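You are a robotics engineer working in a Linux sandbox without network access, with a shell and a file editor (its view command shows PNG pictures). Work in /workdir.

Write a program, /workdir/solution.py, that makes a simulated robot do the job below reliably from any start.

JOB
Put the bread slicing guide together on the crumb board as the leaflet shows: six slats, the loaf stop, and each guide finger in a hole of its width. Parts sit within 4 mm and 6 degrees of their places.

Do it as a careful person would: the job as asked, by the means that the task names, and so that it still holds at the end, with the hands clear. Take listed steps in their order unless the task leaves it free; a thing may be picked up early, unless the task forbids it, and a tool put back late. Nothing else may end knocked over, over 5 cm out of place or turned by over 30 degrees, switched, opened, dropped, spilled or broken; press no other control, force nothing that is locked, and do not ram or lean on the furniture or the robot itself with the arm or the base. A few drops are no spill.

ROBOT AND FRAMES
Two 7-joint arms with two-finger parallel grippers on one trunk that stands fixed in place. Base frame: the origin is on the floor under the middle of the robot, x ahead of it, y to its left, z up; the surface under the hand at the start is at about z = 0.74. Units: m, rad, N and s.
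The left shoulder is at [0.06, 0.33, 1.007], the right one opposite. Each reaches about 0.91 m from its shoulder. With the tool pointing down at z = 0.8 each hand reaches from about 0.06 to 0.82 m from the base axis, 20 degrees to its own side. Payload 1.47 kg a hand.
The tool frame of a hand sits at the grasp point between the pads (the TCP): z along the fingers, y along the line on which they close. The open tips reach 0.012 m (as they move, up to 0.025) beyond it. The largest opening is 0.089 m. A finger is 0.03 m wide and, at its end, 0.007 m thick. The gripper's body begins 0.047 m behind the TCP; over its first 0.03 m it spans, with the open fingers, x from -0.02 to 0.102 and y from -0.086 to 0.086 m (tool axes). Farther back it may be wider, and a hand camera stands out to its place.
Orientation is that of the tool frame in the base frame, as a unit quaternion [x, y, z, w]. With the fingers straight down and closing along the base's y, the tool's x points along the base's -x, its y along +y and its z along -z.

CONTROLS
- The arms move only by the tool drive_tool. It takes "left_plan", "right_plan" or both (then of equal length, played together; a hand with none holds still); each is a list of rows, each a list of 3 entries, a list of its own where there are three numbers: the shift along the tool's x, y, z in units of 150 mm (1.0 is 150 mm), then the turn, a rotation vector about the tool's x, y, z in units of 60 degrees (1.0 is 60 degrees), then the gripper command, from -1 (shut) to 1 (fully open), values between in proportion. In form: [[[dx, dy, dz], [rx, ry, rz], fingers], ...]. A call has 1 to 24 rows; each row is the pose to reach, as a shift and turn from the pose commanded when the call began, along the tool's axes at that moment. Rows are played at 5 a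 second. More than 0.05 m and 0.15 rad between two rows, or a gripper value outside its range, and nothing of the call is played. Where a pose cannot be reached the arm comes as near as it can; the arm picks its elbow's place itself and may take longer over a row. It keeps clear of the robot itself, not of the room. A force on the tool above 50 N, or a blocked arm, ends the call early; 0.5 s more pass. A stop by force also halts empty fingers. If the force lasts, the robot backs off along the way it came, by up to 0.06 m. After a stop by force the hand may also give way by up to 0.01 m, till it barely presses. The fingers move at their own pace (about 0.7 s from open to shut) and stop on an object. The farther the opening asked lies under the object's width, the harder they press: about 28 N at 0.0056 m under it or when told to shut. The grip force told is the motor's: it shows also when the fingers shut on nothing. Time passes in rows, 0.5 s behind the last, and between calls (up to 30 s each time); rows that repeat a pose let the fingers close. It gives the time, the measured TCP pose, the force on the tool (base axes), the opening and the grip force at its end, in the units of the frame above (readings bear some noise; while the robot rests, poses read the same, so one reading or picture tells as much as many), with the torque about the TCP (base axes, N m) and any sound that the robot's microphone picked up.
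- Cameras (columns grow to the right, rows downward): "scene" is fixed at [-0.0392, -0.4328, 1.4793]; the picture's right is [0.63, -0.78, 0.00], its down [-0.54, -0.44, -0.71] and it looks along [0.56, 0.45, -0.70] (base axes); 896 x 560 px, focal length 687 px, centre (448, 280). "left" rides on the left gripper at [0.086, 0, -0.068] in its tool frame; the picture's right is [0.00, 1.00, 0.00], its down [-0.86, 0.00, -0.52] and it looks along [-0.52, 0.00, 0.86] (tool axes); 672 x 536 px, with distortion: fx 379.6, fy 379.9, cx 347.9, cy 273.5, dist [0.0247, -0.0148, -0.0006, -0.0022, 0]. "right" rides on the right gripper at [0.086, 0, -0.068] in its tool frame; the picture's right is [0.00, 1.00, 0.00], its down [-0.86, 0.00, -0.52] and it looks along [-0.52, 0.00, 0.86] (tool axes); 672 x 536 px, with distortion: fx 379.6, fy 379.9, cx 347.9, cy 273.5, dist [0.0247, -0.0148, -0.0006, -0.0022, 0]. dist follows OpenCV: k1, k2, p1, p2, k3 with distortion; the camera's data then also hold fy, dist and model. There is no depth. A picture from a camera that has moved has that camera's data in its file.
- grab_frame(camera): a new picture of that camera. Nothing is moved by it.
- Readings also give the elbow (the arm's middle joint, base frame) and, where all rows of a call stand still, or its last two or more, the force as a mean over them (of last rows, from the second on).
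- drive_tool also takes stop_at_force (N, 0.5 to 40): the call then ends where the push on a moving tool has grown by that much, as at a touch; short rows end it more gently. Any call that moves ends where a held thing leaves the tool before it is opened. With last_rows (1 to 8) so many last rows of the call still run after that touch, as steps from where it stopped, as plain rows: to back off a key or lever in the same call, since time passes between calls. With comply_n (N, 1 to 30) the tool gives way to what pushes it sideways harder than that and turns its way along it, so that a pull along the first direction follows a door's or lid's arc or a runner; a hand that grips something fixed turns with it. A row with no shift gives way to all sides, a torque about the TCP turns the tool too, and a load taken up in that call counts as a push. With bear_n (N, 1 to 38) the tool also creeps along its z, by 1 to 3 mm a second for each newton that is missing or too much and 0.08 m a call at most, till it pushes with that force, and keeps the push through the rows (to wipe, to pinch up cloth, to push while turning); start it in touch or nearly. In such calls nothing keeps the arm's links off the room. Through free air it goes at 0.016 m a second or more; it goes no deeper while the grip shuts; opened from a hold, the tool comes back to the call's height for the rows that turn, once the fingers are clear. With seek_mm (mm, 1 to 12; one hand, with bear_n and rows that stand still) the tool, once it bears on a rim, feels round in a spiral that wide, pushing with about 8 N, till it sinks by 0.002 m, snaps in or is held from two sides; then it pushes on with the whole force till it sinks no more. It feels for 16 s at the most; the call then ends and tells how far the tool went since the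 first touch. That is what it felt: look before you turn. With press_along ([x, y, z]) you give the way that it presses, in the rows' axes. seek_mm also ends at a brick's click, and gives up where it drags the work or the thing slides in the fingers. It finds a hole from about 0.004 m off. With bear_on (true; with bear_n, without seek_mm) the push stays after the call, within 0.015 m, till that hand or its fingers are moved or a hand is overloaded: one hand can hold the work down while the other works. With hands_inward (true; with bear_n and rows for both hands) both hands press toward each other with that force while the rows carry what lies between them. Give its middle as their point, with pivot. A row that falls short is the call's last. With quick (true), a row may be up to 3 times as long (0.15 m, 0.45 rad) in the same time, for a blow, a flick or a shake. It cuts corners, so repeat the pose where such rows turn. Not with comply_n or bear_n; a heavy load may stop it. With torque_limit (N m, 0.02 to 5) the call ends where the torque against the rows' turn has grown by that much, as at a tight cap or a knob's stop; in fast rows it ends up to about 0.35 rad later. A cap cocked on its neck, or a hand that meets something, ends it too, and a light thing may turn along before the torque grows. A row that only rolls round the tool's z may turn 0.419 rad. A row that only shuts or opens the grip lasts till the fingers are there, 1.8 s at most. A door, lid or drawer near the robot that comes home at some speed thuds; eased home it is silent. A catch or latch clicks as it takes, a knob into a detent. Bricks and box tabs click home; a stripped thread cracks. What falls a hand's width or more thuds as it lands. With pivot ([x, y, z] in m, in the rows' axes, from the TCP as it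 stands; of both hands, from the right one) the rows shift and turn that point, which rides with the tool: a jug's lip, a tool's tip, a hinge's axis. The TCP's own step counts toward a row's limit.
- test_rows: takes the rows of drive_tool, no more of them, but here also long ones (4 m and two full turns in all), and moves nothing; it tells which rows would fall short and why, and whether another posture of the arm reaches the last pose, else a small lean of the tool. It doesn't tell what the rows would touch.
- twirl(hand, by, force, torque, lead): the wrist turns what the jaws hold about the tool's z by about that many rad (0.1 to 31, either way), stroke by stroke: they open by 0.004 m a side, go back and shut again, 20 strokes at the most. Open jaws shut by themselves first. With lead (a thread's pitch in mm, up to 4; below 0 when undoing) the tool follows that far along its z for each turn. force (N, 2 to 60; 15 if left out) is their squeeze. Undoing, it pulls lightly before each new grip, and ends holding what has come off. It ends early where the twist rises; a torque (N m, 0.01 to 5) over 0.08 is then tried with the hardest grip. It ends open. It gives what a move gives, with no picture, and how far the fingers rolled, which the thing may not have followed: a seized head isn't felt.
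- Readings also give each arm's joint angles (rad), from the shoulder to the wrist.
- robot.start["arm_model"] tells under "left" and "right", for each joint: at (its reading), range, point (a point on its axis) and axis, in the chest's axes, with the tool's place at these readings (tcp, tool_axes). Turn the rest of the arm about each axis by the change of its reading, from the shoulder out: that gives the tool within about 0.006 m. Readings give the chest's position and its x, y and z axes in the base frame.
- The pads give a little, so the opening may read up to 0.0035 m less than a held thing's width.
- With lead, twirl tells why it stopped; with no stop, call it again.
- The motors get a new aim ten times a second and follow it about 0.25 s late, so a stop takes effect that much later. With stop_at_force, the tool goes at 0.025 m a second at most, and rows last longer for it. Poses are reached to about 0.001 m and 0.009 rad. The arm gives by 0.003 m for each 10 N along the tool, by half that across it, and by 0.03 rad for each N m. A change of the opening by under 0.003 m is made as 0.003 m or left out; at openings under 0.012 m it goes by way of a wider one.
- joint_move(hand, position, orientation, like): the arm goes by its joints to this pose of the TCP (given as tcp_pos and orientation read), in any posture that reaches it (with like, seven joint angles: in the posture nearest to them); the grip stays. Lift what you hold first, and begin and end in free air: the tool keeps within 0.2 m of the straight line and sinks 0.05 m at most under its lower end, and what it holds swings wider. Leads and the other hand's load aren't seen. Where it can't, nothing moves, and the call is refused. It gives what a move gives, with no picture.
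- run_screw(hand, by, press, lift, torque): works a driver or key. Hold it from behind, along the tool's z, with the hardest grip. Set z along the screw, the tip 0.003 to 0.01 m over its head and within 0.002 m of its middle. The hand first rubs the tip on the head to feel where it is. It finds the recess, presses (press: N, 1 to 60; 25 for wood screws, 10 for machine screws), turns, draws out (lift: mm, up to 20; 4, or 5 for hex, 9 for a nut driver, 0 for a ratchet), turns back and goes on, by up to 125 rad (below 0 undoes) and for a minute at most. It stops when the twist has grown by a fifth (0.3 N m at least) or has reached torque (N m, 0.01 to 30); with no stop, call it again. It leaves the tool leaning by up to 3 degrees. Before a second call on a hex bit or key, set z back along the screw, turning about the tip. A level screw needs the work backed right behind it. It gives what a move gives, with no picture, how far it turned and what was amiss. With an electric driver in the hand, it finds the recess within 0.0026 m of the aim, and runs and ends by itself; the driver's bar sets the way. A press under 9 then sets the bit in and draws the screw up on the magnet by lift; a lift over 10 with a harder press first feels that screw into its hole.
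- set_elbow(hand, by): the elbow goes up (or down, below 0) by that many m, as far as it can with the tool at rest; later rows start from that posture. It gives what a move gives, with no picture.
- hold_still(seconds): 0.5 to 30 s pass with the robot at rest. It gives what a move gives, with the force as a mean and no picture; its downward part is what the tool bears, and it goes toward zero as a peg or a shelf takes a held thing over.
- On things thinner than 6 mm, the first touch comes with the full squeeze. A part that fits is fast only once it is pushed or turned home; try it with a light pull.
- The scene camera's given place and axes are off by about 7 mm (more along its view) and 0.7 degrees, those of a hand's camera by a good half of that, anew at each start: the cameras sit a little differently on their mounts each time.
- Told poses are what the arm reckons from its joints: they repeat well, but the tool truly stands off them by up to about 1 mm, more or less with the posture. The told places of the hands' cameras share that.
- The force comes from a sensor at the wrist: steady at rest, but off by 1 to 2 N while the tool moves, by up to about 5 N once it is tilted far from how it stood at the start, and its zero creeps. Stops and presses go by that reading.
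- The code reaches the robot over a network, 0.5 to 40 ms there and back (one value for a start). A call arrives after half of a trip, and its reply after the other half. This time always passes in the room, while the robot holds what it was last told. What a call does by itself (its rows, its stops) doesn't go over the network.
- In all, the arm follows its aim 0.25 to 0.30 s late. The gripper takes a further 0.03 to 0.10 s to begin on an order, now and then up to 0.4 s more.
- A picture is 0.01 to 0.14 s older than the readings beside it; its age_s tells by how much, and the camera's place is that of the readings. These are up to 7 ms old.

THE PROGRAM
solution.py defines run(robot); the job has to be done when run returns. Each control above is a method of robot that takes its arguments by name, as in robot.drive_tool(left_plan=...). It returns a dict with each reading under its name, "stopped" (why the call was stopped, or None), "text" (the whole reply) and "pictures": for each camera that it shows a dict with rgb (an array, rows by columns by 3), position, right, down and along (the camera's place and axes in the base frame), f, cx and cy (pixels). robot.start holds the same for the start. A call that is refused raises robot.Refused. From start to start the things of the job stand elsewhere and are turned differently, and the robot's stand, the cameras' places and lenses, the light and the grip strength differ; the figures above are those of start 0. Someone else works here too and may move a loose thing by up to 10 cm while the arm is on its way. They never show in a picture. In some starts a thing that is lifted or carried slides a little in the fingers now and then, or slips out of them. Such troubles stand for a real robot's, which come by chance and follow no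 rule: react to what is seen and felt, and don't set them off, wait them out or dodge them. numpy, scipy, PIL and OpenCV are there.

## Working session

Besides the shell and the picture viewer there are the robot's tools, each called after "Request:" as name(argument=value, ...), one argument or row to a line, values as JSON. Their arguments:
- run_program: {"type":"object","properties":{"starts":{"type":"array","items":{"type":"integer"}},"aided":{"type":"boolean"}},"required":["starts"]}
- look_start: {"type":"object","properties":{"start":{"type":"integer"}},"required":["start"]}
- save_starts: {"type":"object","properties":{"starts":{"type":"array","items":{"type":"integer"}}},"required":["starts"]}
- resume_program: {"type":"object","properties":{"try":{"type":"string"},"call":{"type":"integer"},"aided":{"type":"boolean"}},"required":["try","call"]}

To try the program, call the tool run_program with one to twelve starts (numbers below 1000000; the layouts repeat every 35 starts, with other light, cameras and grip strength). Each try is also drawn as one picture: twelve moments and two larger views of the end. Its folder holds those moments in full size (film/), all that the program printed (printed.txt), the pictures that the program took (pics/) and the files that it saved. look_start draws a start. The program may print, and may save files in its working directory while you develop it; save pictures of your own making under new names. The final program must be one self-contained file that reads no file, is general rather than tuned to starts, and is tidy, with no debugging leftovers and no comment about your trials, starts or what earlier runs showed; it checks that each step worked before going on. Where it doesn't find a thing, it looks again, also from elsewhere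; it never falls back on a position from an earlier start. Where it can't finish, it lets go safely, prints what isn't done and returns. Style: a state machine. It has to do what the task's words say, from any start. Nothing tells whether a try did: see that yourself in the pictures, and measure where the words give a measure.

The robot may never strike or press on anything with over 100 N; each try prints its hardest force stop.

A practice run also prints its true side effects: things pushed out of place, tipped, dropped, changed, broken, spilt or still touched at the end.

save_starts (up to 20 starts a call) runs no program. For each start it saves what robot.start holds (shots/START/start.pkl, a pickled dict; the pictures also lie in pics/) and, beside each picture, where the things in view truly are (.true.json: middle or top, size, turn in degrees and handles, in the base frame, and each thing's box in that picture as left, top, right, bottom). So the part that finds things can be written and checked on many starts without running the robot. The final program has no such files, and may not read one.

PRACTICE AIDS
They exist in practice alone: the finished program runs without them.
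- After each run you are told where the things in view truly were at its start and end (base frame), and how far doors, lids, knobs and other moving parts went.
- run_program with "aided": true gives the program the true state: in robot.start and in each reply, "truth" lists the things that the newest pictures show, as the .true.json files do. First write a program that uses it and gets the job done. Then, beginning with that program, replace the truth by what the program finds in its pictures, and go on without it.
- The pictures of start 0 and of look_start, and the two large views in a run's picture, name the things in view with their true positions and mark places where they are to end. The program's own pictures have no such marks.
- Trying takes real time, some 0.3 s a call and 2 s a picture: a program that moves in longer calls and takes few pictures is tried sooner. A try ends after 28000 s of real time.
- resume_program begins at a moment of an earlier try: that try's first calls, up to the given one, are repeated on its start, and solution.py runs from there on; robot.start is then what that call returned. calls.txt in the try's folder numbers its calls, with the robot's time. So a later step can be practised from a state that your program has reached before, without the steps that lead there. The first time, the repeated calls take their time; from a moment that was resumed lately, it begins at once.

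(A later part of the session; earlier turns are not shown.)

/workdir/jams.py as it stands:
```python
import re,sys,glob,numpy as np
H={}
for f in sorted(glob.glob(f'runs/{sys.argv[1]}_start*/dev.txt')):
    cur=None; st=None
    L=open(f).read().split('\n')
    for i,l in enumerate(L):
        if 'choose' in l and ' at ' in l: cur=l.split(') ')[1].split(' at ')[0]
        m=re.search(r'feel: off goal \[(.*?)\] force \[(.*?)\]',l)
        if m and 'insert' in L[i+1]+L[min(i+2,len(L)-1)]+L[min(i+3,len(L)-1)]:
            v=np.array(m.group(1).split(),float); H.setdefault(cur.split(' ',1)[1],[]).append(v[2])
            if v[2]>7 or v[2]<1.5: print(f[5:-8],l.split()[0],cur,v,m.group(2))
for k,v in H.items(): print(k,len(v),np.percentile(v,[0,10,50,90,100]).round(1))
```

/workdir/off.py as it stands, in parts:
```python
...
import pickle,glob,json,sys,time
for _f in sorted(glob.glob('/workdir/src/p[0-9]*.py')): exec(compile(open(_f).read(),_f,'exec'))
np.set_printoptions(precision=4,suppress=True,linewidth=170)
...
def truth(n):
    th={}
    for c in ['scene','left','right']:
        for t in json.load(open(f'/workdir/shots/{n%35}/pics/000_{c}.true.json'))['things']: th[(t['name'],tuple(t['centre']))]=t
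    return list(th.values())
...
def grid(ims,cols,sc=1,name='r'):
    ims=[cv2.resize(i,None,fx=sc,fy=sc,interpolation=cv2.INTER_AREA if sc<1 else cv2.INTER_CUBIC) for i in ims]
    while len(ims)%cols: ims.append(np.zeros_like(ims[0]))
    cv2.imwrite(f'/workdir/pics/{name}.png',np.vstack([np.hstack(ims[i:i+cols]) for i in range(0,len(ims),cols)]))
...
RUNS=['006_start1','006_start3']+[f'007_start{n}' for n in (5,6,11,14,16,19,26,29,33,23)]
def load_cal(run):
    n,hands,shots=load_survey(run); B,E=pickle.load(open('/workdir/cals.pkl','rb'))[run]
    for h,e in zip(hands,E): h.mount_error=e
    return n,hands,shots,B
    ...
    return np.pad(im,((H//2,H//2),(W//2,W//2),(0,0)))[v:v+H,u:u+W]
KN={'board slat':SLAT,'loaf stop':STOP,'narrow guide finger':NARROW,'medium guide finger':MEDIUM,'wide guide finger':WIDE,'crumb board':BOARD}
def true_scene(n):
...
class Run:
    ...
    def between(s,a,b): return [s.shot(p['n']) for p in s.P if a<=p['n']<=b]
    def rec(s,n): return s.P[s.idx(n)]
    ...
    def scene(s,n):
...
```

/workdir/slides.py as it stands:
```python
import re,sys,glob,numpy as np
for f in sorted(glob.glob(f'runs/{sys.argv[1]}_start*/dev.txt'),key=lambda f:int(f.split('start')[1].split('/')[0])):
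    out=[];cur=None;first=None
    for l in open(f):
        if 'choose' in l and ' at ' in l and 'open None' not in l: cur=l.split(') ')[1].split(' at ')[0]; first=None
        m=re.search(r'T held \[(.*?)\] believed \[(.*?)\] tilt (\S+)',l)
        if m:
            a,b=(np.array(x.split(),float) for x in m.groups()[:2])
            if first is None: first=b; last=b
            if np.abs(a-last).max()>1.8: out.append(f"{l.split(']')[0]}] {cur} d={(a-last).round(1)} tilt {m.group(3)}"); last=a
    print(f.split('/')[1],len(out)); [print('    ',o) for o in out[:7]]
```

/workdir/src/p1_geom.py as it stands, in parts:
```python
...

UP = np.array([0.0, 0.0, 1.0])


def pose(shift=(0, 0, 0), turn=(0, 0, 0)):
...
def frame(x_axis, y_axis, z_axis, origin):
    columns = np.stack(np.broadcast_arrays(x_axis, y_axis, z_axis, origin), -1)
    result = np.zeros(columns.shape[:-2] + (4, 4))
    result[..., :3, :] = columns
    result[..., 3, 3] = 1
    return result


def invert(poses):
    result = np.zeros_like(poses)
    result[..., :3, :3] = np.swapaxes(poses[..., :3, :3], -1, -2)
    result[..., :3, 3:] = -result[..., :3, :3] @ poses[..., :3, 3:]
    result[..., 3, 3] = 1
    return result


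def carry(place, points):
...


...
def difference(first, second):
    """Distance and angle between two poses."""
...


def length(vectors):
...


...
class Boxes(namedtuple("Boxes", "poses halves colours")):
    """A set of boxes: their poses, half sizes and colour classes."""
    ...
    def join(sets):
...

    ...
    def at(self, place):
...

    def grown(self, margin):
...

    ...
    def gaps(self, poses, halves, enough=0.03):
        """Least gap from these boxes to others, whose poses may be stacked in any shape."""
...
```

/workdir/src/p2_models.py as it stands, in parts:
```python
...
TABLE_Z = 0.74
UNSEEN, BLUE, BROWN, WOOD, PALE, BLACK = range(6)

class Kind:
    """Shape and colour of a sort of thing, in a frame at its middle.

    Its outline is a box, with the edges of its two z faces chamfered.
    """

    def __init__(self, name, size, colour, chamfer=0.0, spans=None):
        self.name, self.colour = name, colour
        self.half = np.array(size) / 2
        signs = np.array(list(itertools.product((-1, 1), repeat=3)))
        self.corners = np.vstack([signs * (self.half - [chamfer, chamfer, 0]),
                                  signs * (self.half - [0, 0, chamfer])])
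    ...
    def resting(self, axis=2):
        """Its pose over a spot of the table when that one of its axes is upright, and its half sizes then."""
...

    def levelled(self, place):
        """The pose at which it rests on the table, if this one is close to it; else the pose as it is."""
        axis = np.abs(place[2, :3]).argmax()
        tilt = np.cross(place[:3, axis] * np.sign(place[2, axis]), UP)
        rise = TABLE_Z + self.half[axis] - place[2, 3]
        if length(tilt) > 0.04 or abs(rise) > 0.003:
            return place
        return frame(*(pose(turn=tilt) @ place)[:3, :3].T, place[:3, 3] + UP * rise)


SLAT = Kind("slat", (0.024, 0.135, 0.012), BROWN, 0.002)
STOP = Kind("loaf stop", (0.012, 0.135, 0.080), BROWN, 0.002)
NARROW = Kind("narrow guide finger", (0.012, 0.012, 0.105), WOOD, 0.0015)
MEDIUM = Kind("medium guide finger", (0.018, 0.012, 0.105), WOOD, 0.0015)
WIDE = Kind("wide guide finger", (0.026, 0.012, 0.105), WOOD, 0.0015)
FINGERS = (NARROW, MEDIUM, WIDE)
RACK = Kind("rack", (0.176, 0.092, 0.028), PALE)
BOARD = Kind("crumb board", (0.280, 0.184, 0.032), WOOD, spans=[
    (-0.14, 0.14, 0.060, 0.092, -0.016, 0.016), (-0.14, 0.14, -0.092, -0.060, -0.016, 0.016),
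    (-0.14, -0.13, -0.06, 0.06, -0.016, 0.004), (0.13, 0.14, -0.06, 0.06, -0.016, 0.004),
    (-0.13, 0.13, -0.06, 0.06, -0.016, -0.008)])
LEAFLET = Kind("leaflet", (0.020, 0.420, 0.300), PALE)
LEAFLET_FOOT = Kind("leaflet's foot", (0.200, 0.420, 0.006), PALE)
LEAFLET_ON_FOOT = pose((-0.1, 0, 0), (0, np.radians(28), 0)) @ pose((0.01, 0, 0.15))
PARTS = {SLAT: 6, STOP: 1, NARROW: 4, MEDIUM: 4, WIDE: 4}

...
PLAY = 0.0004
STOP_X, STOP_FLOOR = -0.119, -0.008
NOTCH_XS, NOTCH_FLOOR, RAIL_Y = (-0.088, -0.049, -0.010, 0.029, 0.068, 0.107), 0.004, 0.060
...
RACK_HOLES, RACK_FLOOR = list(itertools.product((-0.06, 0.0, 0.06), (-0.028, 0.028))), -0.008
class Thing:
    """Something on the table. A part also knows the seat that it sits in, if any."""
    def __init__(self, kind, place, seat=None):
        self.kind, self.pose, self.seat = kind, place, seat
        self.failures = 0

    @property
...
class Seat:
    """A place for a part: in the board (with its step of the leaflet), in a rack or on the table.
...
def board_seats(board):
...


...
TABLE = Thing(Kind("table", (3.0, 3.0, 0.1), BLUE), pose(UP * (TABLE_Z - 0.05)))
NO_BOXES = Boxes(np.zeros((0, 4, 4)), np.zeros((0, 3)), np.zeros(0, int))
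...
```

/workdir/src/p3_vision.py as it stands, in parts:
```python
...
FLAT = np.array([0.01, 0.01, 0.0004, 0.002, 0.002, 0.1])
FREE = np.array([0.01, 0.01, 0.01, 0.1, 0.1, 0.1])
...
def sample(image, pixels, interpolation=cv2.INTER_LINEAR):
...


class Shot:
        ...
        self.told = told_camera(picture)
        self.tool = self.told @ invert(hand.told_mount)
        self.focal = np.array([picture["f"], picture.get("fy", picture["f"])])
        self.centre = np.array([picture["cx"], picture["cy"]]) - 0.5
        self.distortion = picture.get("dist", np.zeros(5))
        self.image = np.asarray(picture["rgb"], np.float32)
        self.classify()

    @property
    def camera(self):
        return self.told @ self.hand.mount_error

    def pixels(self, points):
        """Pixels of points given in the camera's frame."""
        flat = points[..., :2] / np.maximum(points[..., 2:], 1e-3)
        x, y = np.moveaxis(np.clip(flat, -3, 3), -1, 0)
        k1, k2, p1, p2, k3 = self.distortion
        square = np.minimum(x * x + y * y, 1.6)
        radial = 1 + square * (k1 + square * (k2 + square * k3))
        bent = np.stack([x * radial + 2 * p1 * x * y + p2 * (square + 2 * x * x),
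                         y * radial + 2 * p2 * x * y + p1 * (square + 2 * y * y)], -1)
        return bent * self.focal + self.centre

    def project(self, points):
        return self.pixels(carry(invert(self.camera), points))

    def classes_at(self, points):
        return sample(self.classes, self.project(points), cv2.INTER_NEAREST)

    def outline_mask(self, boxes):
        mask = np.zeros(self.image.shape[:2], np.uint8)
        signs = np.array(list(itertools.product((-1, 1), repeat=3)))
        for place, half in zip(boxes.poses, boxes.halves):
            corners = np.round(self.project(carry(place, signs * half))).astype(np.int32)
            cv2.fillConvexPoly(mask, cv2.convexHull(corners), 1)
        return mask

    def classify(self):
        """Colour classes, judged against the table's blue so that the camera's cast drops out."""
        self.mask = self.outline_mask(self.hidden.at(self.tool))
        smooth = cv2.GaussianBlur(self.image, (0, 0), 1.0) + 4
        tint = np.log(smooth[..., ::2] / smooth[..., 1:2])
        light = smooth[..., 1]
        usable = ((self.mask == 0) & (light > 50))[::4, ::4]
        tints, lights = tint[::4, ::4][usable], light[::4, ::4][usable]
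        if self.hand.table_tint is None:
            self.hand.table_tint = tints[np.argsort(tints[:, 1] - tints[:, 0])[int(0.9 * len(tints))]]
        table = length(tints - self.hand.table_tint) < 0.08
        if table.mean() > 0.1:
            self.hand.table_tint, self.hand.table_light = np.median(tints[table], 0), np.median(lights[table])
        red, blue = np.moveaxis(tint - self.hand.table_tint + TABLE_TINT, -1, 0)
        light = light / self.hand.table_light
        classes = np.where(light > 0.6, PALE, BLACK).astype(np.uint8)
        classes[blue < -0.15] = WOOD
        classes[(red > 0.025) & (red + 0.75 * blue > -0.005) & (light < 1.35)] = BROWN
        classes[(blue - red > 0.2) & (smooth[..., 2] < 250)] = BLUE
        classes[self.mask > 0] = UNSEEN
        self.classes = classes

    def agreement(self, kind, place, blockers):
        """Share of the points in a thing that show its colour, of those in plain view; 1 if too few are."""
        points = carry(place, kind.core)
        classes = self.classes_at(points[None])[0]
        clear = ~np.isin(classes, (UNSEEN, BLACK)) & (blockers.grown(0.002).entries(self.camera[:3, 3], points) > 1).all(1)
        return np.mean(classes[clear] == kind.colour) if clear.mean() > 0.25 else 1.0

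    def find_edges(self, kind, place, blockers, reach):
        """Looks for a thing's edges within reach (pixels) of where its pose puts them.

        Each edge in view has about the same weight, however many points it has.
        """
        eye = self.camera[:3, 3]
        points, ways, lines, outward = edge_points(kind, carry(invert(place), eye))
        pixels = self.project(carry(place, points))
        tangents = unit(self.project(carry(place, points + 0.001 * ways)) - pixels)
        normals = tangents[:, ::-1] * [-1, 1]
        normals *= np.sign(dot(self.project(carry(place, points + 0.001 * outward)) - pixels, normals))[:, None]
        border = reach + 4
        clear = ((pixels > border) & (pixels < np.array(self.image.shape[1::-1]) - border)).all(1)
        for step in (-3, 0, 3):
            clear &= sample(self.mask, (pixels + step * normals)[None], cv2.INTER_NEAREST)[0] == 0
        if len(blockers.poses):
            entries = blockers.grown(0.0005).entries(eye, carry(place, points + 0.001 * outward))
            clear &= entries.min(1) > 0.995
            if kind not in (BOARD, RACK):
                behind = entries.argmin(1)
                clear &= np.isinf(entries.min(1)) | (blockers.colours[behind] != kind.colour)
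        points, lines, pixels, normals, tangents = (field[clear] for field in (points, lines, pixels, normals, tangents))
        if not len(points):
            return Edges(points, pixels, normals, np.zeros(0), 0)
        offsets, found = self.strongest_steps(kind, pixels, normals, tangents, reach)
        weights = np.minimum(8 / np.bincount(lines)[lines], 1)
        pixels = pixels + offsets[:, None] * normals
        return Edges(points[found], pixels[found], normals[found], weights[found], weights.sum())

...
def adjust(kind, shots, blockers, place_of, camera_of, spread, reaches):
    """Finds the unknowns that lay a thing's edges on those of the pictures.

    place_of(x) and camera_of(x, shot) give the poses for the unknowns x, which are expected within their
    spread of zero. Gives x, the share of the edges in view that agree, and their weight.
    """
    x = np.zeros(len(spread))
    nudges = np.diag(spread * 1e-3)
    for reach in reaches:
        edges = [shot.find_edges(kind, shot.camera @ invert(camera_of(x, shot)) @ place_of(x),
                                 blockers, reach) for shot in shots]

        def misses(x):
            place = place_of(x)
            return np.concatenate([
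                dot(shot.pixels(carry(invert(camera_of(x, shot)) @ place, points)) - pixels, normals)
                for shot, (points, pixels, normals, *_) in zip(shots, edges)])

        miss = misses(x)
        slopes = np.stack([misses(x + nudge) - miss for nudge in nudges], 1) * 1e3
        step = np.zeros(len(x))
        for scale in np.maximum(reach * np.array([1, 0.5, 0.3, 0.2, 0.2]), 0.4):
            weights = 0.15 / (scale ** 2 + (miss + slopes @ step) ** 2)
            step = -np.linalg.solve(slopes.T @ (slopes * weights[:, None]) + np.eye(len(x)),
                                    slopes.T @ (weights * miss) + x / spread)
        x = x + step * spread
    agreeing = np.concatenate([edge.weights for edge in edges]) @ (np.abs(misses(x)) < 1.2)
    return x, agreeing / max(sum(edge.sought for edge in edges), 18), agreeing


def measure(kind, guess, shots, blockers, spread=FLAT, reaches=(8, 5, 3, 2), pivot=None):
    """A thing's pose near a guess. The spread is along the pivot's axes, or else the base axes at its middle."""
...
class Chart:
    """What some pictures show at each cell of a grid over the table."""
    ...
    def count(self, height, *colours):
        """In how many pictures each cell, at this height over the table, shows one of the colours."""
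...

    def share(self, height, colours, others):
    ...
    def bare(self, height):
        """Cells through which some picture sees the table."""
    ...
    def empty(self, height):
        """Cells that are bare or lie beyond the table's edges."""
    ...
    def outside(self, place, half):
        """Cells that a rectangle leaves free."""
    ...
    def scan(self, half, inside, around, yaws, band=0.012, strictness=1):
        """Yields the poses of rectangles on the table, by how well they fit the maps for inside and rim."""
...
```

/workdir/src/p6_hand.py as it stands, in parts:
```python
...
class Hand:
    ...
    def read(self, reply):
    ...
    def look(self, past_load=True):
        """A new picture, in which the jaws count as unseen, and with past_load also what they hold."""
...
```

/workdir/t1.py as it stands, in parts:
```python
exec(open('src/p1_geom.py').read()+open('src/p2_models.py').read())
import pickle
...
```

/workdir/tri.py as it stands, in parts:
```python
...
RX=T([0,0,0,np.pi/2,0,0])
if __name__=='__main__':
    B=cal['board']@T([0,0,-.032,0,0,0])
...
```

View /workdir/pics/r.png

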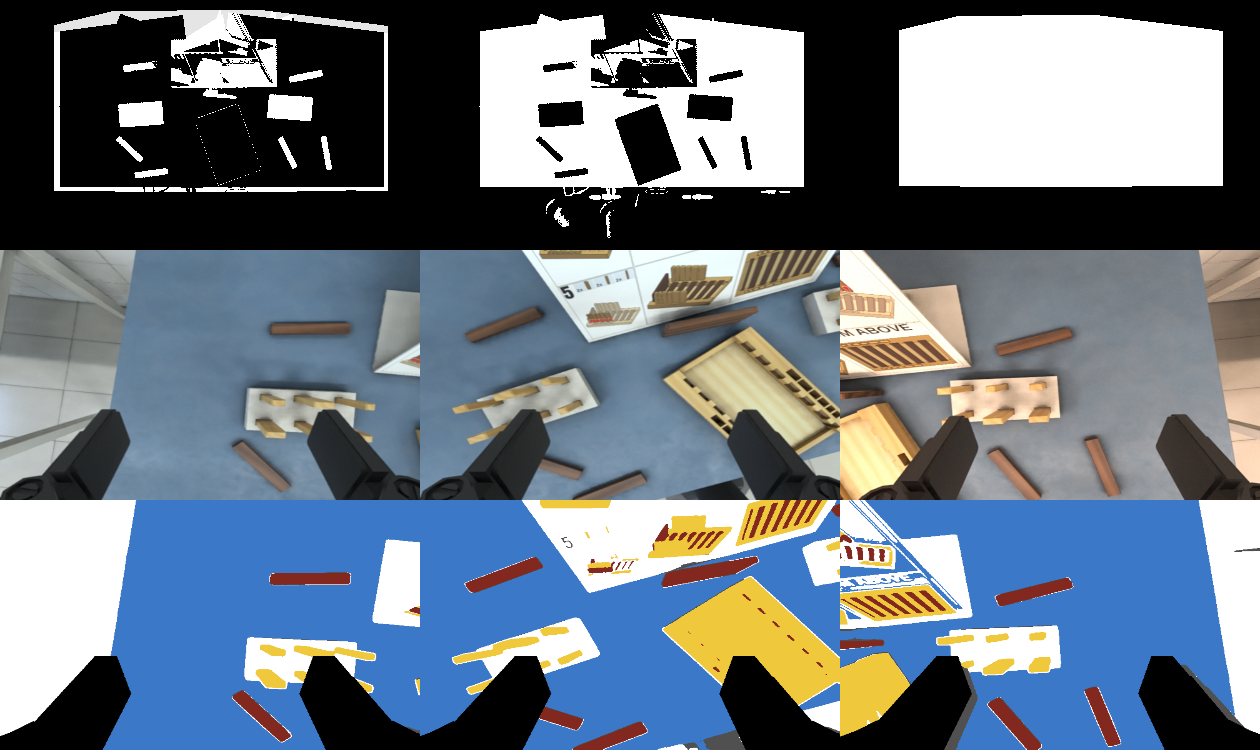

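```bash
cd /workdir
python - <<'EOF'
def sub(f,a,b):
    s=open('src/'+f).read(); assert s.count(a)==1,(f,a,s.count(a)); open('src/'+f,'w').write(s.replace(a,b))
sub('p2_models.py','''    Its outline is a box, with the edges of its two z faces chamfered.''','''    Its outline is a box, with the edges of its two z faces chamfered and the others slightly so.''')
sub('p2_models.py','''        signs = np.array(list(itertools.product((-1, 1), repeat=3)))
        self.corners = np.vstack([signs * (self.half - [chamfer, chamfer, 0]),
                                  signs * (self.half - [0, 0, chamfer])])
        self.core = np.array(list(itertools.product(*(
            np.linspace(-half, half, min(int(half / 0.008), 8) + 3)[1:-1] for half in self.half))))
''','''        self.long_axis = self.half.argmax()
        cuts = chamfer * np.array([(1, 1, 0), (0.3, 0, 1), (0, 0.3, 1)])
        self.corners = np.vstack([SIGNS * (self.half - cut) for cut in cuts])
        self.core = np.array(list(itertools.product(*(
            np.linspace(0.0035 - half, half - 0.0035, min(int(half / 0.0059) + 1, 12)) for half in self.half))))
''')
sub('p2_models.py','''        rise = TABLE_Z + self.half[axis] - place[2, 3]
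        if length(tilt) > 0.04 or abs(rise) > 0.003:
            return place
        return frame(*(pose(turn=tilt) @ place)[:3, :3].T, place[:3, 3] + UP * rise)
''','''        level = frame(*(pose(turn=tilt) @ place)[:3, :3].T, [*place[:2, 3], TABLE_Z + self.half[axis]])
        return level if length(carry(level, self.corners) - carry(place, self.corners)).max() < 0.004 else place

    def rolled(self, place):
        """The poses, turned about its long axis, at which one of its other axes lies level."""
        along = place[:3, self.long_axis]
        others = np.delete(place[:3, :3], self.long_axis, 1).T
        angles = np.arctan2(-others[:, 2], np.cross(along, others)[:, 2])
        return place @ pose(turn=np.outer(angles, np.eye(3)[self.long_axis]))
''')
sub('p2_models.py','STOP_X, STOP_FLOOR = -0.119, -0.008','STOP_X, STOP_FLOOR = -0.119, -0.006')
sub('p2_models.py','PARTS = {SLAT: 6, STOP: 1, NARROW: 4, MEDIUM: 4, WIDE: 4}','PARTS = {STOP: 1, SLAT: 6, WIDE: 4, MEDIUM: 4, NARROW: 4}')
sub('p2_models.py','''        self.failures = 0
''','')
sub('p2_models.py','''    @property
    def pose(self):
        return self.holder.pose @ self.local
''','''    @property
    def pose(self):
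        return self.holder.pose @ self.local

    def holds(self, part):
        """Whether a part's pose is that of this seat, well within what the job allows."""
        distances, angles = difference(self.pose, part.pose @ part.kind.symmetries)
        return part.kind is self.kind and distances[0] < 0.003 and angles.min() < np.radians(5)
''')
sub('p1_geom.py','''UP = np.array([0.0, 0.0, 1.0])
''','''UP = np.array([0.0, 0.0, 1.0])
SIGNS = np.array(list(itertools.product((-1, 1), repeat=3)))
''')
sub('p3_vision.py','''        signs = np.array(list(itertools.product((-1, 1), repeat=3)))
''','')
sub('p3_vision.py','carry(place, signs * half)','carry(place, SIGNS * half)')
sub('p3_vision.py','''        return sample(self.classes, self.project(points), cv2.INTER_NEAREST)
''','''        framed = np.pad(self.classes, 1)
        pixels = np.clip(self.project(points) + 1.5, 0, np.array(framed.shape[::-1]) - 1).astype(int)
        return framed[pixels[..., 1], pixels[..., 0]]
''')
sub('p3_vision.py','''        classes[(blue - red > 0.2) & (smooth[..., 2] < 250)] = BLUE
''','''        clipped = cv2.dilate((smooth.max(2) > 250).astype(np.uint8), np.ones((7, 7), np.uint8))
        classes[(blue - red > 0.2) & (light < 2) & (clipped == 0)] = BLUE
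''')
sub('p3_vision.py','''        classes = self.classes_at(points[None])[0]
''','''        classes = self.classes_at(points)
''')
sub('p3_vision.py','''    def find_edges(self, kind, place, blockers, reach):''','''    def votes(self, points, colour, known):
        """For each point, how much this picture speaks for an unknown thing of that colour there; 0 if it is hidden."""
        classes = self.classes_at(points)
        entries = known.grown(np.where(known.colours == colour, 0.0015, -0.001)[:, None]).entries(self.camera[:3, 3], points)
        explained = np.isin(known.colours[entries.argmin(1)], (colour, MOTLEY)) & np.isfinite(entries.min(1))
        votes = np.where(classes == colour, np.where(explained, 0.1, 1), -1.5)
        return votes * (entries.min(1) > 1) * ~np.isin(classes, (UNSEEN, BLACK))

    def find_edges(self, kind, place, blockers, reach):''')
sub('p2_models.py','UNSEEN, BLUE, BROWN, WOOD, PALE, BLACK = range(6)','UNSEEN, BLUE, BROWN, WOOD, PALE, BLACK, MOTLEY = range(7)')
sub('p2_models.py','(0.020, 0.420, 0.300), PALE)','(0.020, 0.420, 0.300), MOTLEY)')
sub('p3_vision.py','sum(edge.sought for edge in edges), 18)','sum(edge.sought for edge in edges), 21)')
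open('src/p3_vision.py','a').write('''

class Space:
    """The space over the table, in cells, without those through which some picture sees the table."""

    HEIGHTS = np.arange(0.002, 0.15, Chart.CELL)

    def __init__(self, chart):
        self.shots, self.random = chart.shots, np.random.default_rng(0)
        self.corner = chart.grid[0, 0] + UP * self.HEIGHTS[0]
        self.scores = np.zeros(chart.table.shape + self.HEIGHTS.shape, np.float32)
        self.points = (chart.grid[chart.near_table > 0][:, None] + self.HEIGHTS[:, None] * UP).reshape(-1, 3)
        for shot in self.shots:
            self.points = self.points[shot.classes_at(self.points) != BLUE]
        self.classes = np.array([shot.classes_at(self.points) for shot in self.shots])
        self.traces = self.points[:0]

    def cells(self, points):
        indices = np.clip((points - self.corner) / Chart.CELL + 0.5, 0, np.array(self.scores.shape) - 1).astype(int)
        return tuple(np.moveaxis(indices, -1, 0))

    def trace(self, colour, known):
        """Scores the cells by what speaks for a thing of that colour besides the known ones."""
        points = self.points[(self.classes == colour).sum(0) >= 2]
        points = points[known.gaps(pose(points), np.zeros(3), enough=0.001) > 0]
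        votes = np.array([shot.votes(points, colour, known) for shot in self.shots])
        scores = votes.sum(0) / ((votes != 0).sum(0) + 1)
        self.scores[:] = -0.5
        self.scores[self.cells(points)] = scores
        self.traces = points[scores > 0.35]

    def rule_out(self, kind, place):
        """Keeps later searches from starting at this pose again."""
        self.traces = self.traces[(np.abs(carry(invert(place), self.traces)) > kind.half + 0.008).any(1)]

    def search(self, kind):
        """The pose at which a thing best fills the traced cells, by ever finer random steps; None if it fills too few."""
        if len(self.traces) < 12:
            return None
        poses = pose(self.random.choice(self.traces, 12000), Rotation.random(12000, self.random).as_rotvec())
        for spread in np.geomspace(1, 0.1, 9):
            points = kind.core @ np.swapaxes(poses[:, :3, :3], 1, 2) + poses[:, None, :3, 3]
            scores = self.scores[self.cells(points)].mean(1) - 10 * np.maximum(TABLE_Z - points[..., 2].min(1), 0)
            best = poses[np.argsort(-scores)[:60]]
            noise = spread * self.random.normal(size=(2, 20, len(best), 3))
            steps = pose(noise[0] * (0.003 + 0.2 * kind.half), noise[1] * (0.06 + 3 * kind.half))
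            poses = np.concatenate([best, (best @ steps).reshape(-1, 4, 4)])
        return best[0] if scores.max() > 0.1 else None
''')
EOF
cat > src/p4_scene.py <<'EOF'


# ---------------------------------------------------------------- what stands where

class Setback(Exception):
    """A step did not go as planned."""


ALL_YAWS = np.radians(np.arange(0, 180, 4))
IN_SEAT = np.array([0.0005, 0.0005, 0.0003, 0.003, 0.003, 0.01])
NEAR_SEAT = np.array([0.001, 0.001, 0.003, 0.01, 0.01, 0.02])


class Scene:
    """All that is known of the things on the table."""

    def __init__(self):
        self.board = Thing(BOARD, np.eye(4))
        self.seats = board_seats(self.board)
        self.fixtures, self.racks, self.holes, self.parts = [], [], [], []
        self.chart, self.suspects = None, []

    def boxes(self, *left_out):
        things = [self.board] + self.fixtures + self.racks + self.parts
        return Boxes.join([NO_BOXES] + [thing.boxes for thing in things if thing not in left_out])

    def is_empty(self, seat):
        return all(part.seat is None or length(part.seat.pose[:2, 3] - seat.pose[:2, 3]) > 0.005 for part in self.parts)

    def open_seats(self):
        return list(filter(self.is_empty, self.seats))

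    def spare_parts(self):
        return [part for part in self.parts if part.seat not in self.seats]

    def strays(self):
        """Loose parts that do not rest squarely on the table."""
        return [part for part in self.parts if part.seat is None and not part.kind.on_table(part.pose)]

    def missing(self):
        return [kind for kind, count in PARTS.items() if sum(part.kind is kind for part in self.parts) < count]

    def move(self, thing, place):
        """Takes note of a thing's pose; what sits in it goes along."""
        for part in self.parts:
            if part.seat and part.seat.holder is thing:
                part.pose = place @ invert(thing.pose) @ part.pose
        thing.pose = place

    def update(self, thing, shots, spread=FLAT, extra=NO_BOXES):
        """Measures a thing again near where it was, and tells whether it is there."""
        guess = thing.kind.levelled(thing.pose)
        fit = measure(thing.kind, guess, shots, Boxes.join([self.boxes(thing), extra]), spread)
        if fit.support > 0.66:
            self.move(thing, fit.pose)
        return fit.support > 0.66

    def shows(self, part, shots):
        """Whether the pictures show a part's colour where it should be."""
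        blockers = self.boxes(part)
        return min(shot.agreement(part.kind, part.pose, blockers) for shot in shots) > 0.6

    def review(self, shots):
        """Checks all that is known against new pictures, forgets what is not there, and looks for what is missing."""
        self.chart, self.suspects = Chart(shots), []
        self.find_board(shots)
        self.parts = [part for part in self.parts if part.seat]
        free = self.chart.outside(self.board.pose, BOARD.half)
        free &= self.find_leaflet(free)
        self.find_racks(shots, free)
        self.parts = [part for part in self.parts if part.seat.holder in [self.board] + self.racks]
        self.parts = [part for part in self.parts if self.shows(part, shots) and self.still_seated(part, shots)]
        self.find_in_racks(shots)
        if self.missing():
            space = Space(self.chart)
            for colour in (BROWN, WOOD):
                self.find_loose(colour, space, shots)

    # ---- board, leaflet and racks

    @staticmethod
    def board_guesses(chart):
        """Rough poses of the board, with either end ahead."""
        stance, half = BOARD.resting()
        top = 2 * half[2]
        for spot in chart.scan(half, chart.share(top, (WOOD, BROWN), (BLUE,)), chart.empty(top), ALL_YAWS):
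            return [spot @ stance @ pose(turn=UP * yaw) for yaw in (0, np.pi)]
        raise Setback("the crumb board is not to be seen")

    def find_board(self, shots):
        seated = Boxes.join([NO_BOXES] + [part.kind.boxes.at(part.seat.local) for part in self.parts if part.seat in self.seats])
        fits = []
        for guess in [self.board.pose] + self.board_guesses(self.chart):
            for reaches in ((12, 8, 5), (5, 3, 2)):
                fit = measure(BOARD, BOARD.levelled(guess), shots, seated.at(guess), reaches=reaches)
                guess = fit.pose
            fits.append(fit)
            if fit.support > 0.85:
                break
        best = max(fits, key=lambda fit: fit.support)
        if best.support < 0.7:
            raise Setback("the crumb board cannot be made out")
        self.move(self.board, best.pose)

    def find_leaflet(self, free):
        """Finds the leaflet by the front of its foot; gives the cells that it leaves free."""
        chart, half = self.chart, LEAFLET_FOOT.half
        front = half * [0.5, 1, 1]
        solid = chart.near_table * free * (1 - chart.bare(0)) * np.minimum(chart.count(0, PALE, WOOD, BROWN) + 0.9, 1)
        for spot in itertools.islice(chart.scan(front, solid, chart.bare(0), np.radians(np.arange(-30, 31, 2)), 0.02, 4), 1):
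            foot = spot @ pose(half - front)
            self.fixtures = [Thing(LEAFLET_FOOT, foot), Thing(LEAFLET, foot @ LEAFLET_ON_FOOT)]
        if not self.fixtures:
            raise Setback("the leaflet is not to be seen")
        return chart.outside(self.fixtures[0].pose @ pose((half[0], 0, 0)), half * [2, 1, 1])

    def find_racks(self, shots, free):
        chart, (stance, half) = self.chart, RACK.resting()
        self.racks = [rack for rack in self.racks if self.update(rack, shots)]
        self.holes = [hole for hole in self.holes if hole.holder in self.racks]
        for rack in self.racks:
            free = free & chart.outside(rack.pose, half + 0.01)
        inside = free * chart.share(2 * half[2], (PALE,), (BLUE,))
        for spot in itertools.islice(chart.scan(half, inside, chart.empty(2 * half[2]), ALL_YAWS), 4):
            fit = measure(RACK, spot @ stance, shots, self.boxes())
            if fit.support > 0.6:
                self.racks.append(Thing(RACK, fit.pose))
                self.holes += [Seat(self.racks[-1], NARROW, pose((x, y, RACK_FLOOR))) for x, y in RACK_HOLES]

    # ---- parts

    def still_seated(self, part, shots):
        """Measures a part in its seat. Where too few of its edges stand out for that, it is taken to be there."""
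        fit = measure(part.kind, part.seat.pose, shots, self.boxes(part), NEAR_SEAT, (6, 4, 2))
        if fit.support > 0.6:
            part.pose = fit.pose
            return part.seat.holds(part)
        return fit.count < 20 * fit.support + 1

    def find_in_racks(self, shots):
        """Looks for fingers that stand in the racks. A hole is known to take what has been seen in it."""
        blockers = self.boxes()
        holes = [hole for hole in filter(self.is_empty, self.holes)
                 if min(shot.agreement(NARROW, hole.pose, blockers) for shot in shots) > 0.6]
        for hole in holes:
            others = Boxes.join([blockers] + [NARROW.boxes.at(other.pose) for other in holes if other is not hole])
            fits = {kind: measure(kind, hole.pose, shots, others, IN_SEAT, (3, 2)) for kind in FINGERS}
            kind = max(FINGERS, key=lambda kind: fits[kind].support)
            if fits[kind].support > 0.6 and kind in self.missing():
                hole.kind = max(hole.kind, kind, key=FINGERS.index)
                self.parts.append(Thing(kind, fits[kind].pose, Seat(hole.holder, kind, hole.floor)))

    def find_loose(self, colour, space, shots):
        """Looks for the missing parts of one colour, however they lie. Notes spots that need a closer look."""
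        changed, doubts = True, 0
        while doubts < 3 and any(kind.colour == colour for kind in self.missing()):
            if changed:
                space.trace(colour, self.boxes())
            guesses = [(kind, space.search(kind)) for kind in self.missing() if kind.colour == colour]
            guesses = [(kind, guess) for kind, guess in guesses if guess is not None]
            if not guesses:
                return
            support, part = max((self.try_part(kind, guess, shots) for kind, guess in guesses), key=lambda result: result[0])
            changed = support > 0.6
            if changed:
                part.seat = next((seat for seat in self.open_seats() if seat.holds(part)), None)
                self.parts.append(part)
            else:
                self.suspects.append(part.position)
                space.rule_out(part.kind, part.pose)
                doubts += 1

    def try_part(self, kind, guess, shots):
        """The part that fits the pictures best near a guess, with its support; none if it would float or not show."""
        blockers, results = self.boxes(), [(0.0, Thing(kind, guess))]
        for start in [guess, *kind.rolled(guess)]:
            fit = measure(kind, start, shots, blockers, FREE, (10, 6, 4, 3, 2))
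            if kind.on_table(kind.levelled(fit.pose)):
                fit = measure(kind, kind.levelled(fit.pose), shots, blockers, FLAT, (4, 2))
            part = Thing(kind, fit.pose)
            if Boxes.join([blockers, TABLE.boxes]).gaps(fit.pose, kind.half) < 0.004 and self.shows(part, shots):
                results.append((fit.support, part))
        return max(results, key=lambda result: result[0])
EOF
python - <<'EOF'
def sub(f,a,b):
    s=open('/workdir/src/'+f).read(); assert s.count(a)==1,(f,a,s.count(a)); open('/workdir/src/'+f,'w').write(s.replace(a,b))
sub('p2_models.py','''    def rolled(self, place):''','''    def on_table(self, place):
        """Whether it rests on the table with a whole face."""
        return np.sort(carry(place, SIGNS * self.half)[:, 2])[3] < TABLE_Z + 0.003

    def rolled(self, place):''')
EOF
cat > t7.py <<'EOF'
from off import *
import off
def report(name,sc,T,t):
    errs=[]
    for tt in T:
        c=[p for p in sc.parts+[sc.board] if p.kind.name==tt['name'].replace('board slat','slat')]
        p=min(c,key=lambda p:length(p.position-tt['centre']),default=None)
        errs.append(99 if p is None else length(p.position-tt['centre'])*1e3)
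    print(name,'racks',len(sc.racks),'missing',[k.name for k in sc.missing()],'strays',len(sc.strays()),'seated',19-len(sc.open_seats()),'suspects',len(sc.suspects),'maxerr %.1f'%max(errs),T[np.argmax(errs)]['name'],'%.1f s'%(time.time()-t),flush=True)
if __name__=='__main__':
  for run in RUNS[int(sys.argv[1])::2]:
    n,hands,shots,B=load_cal(run)
    for s in shots: s.classify()
    sc=Scene(); sc.board.pose=B; t=time.time(); sc.review(shots); report(n,sc,truth(n),t)
EOF
python t7.py 0 > o0.txt 2>&1 & python t7.py 1 > o1.txt 2>&1; wait; cat o0.txt o1.txt
```

```text
1 racks 2 missing [] strays 0 seated 0 suspects 0 maxerr 0.9 medium guide finger 19.7 s
5 racks 2 missing [] strays 0 seated 0 suspects 0 maxerr 1.0 crumb board 17.5 s
11 racks 2 missing [] strays 0 seated 0 suspects 0 maxerr 0.8 wide guide finger 16.4 s
16 racks 2 missing [] strays 0 seated 0 suspects 0 maxerr 1.4 medium guide finger 14.5 s
26 racks 2 missing [] strays 0 seated 0 suspects 0 maxerr 1.7 medium guide finger 16.2 s
33 racks 2 missing [] strays 0 seated 0 suspects 0 maxerr 0.8 board slat 16.1 s
3 racks 2 missing [] strays 0 seated 0 suspects 0 maxerr 1.1 narrow guide finger 22.6 s
6 racks 2 missing ['slat'] strays 0 seated 0 suspects 3 maxerr 310.8 board slat 19.7 s
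14 racks 2 missing [] strays 0 seated 0 suspects 0 maxerr 1.0 board slat 15.8 s
19 racks 2 missing [] strays 0 seated 0 suspects 0 maxerr 1.0 narrow guide finger 16.2 s
29 racks 2 missing [] strays 0 seated 0 suspects 0 maxerr 0.9 narrow guide finger 14.3 s
23 racks 2 missing [] strays 0 seated 0 suspects 0 maxerr 2.7 board slat 15.3 s
```

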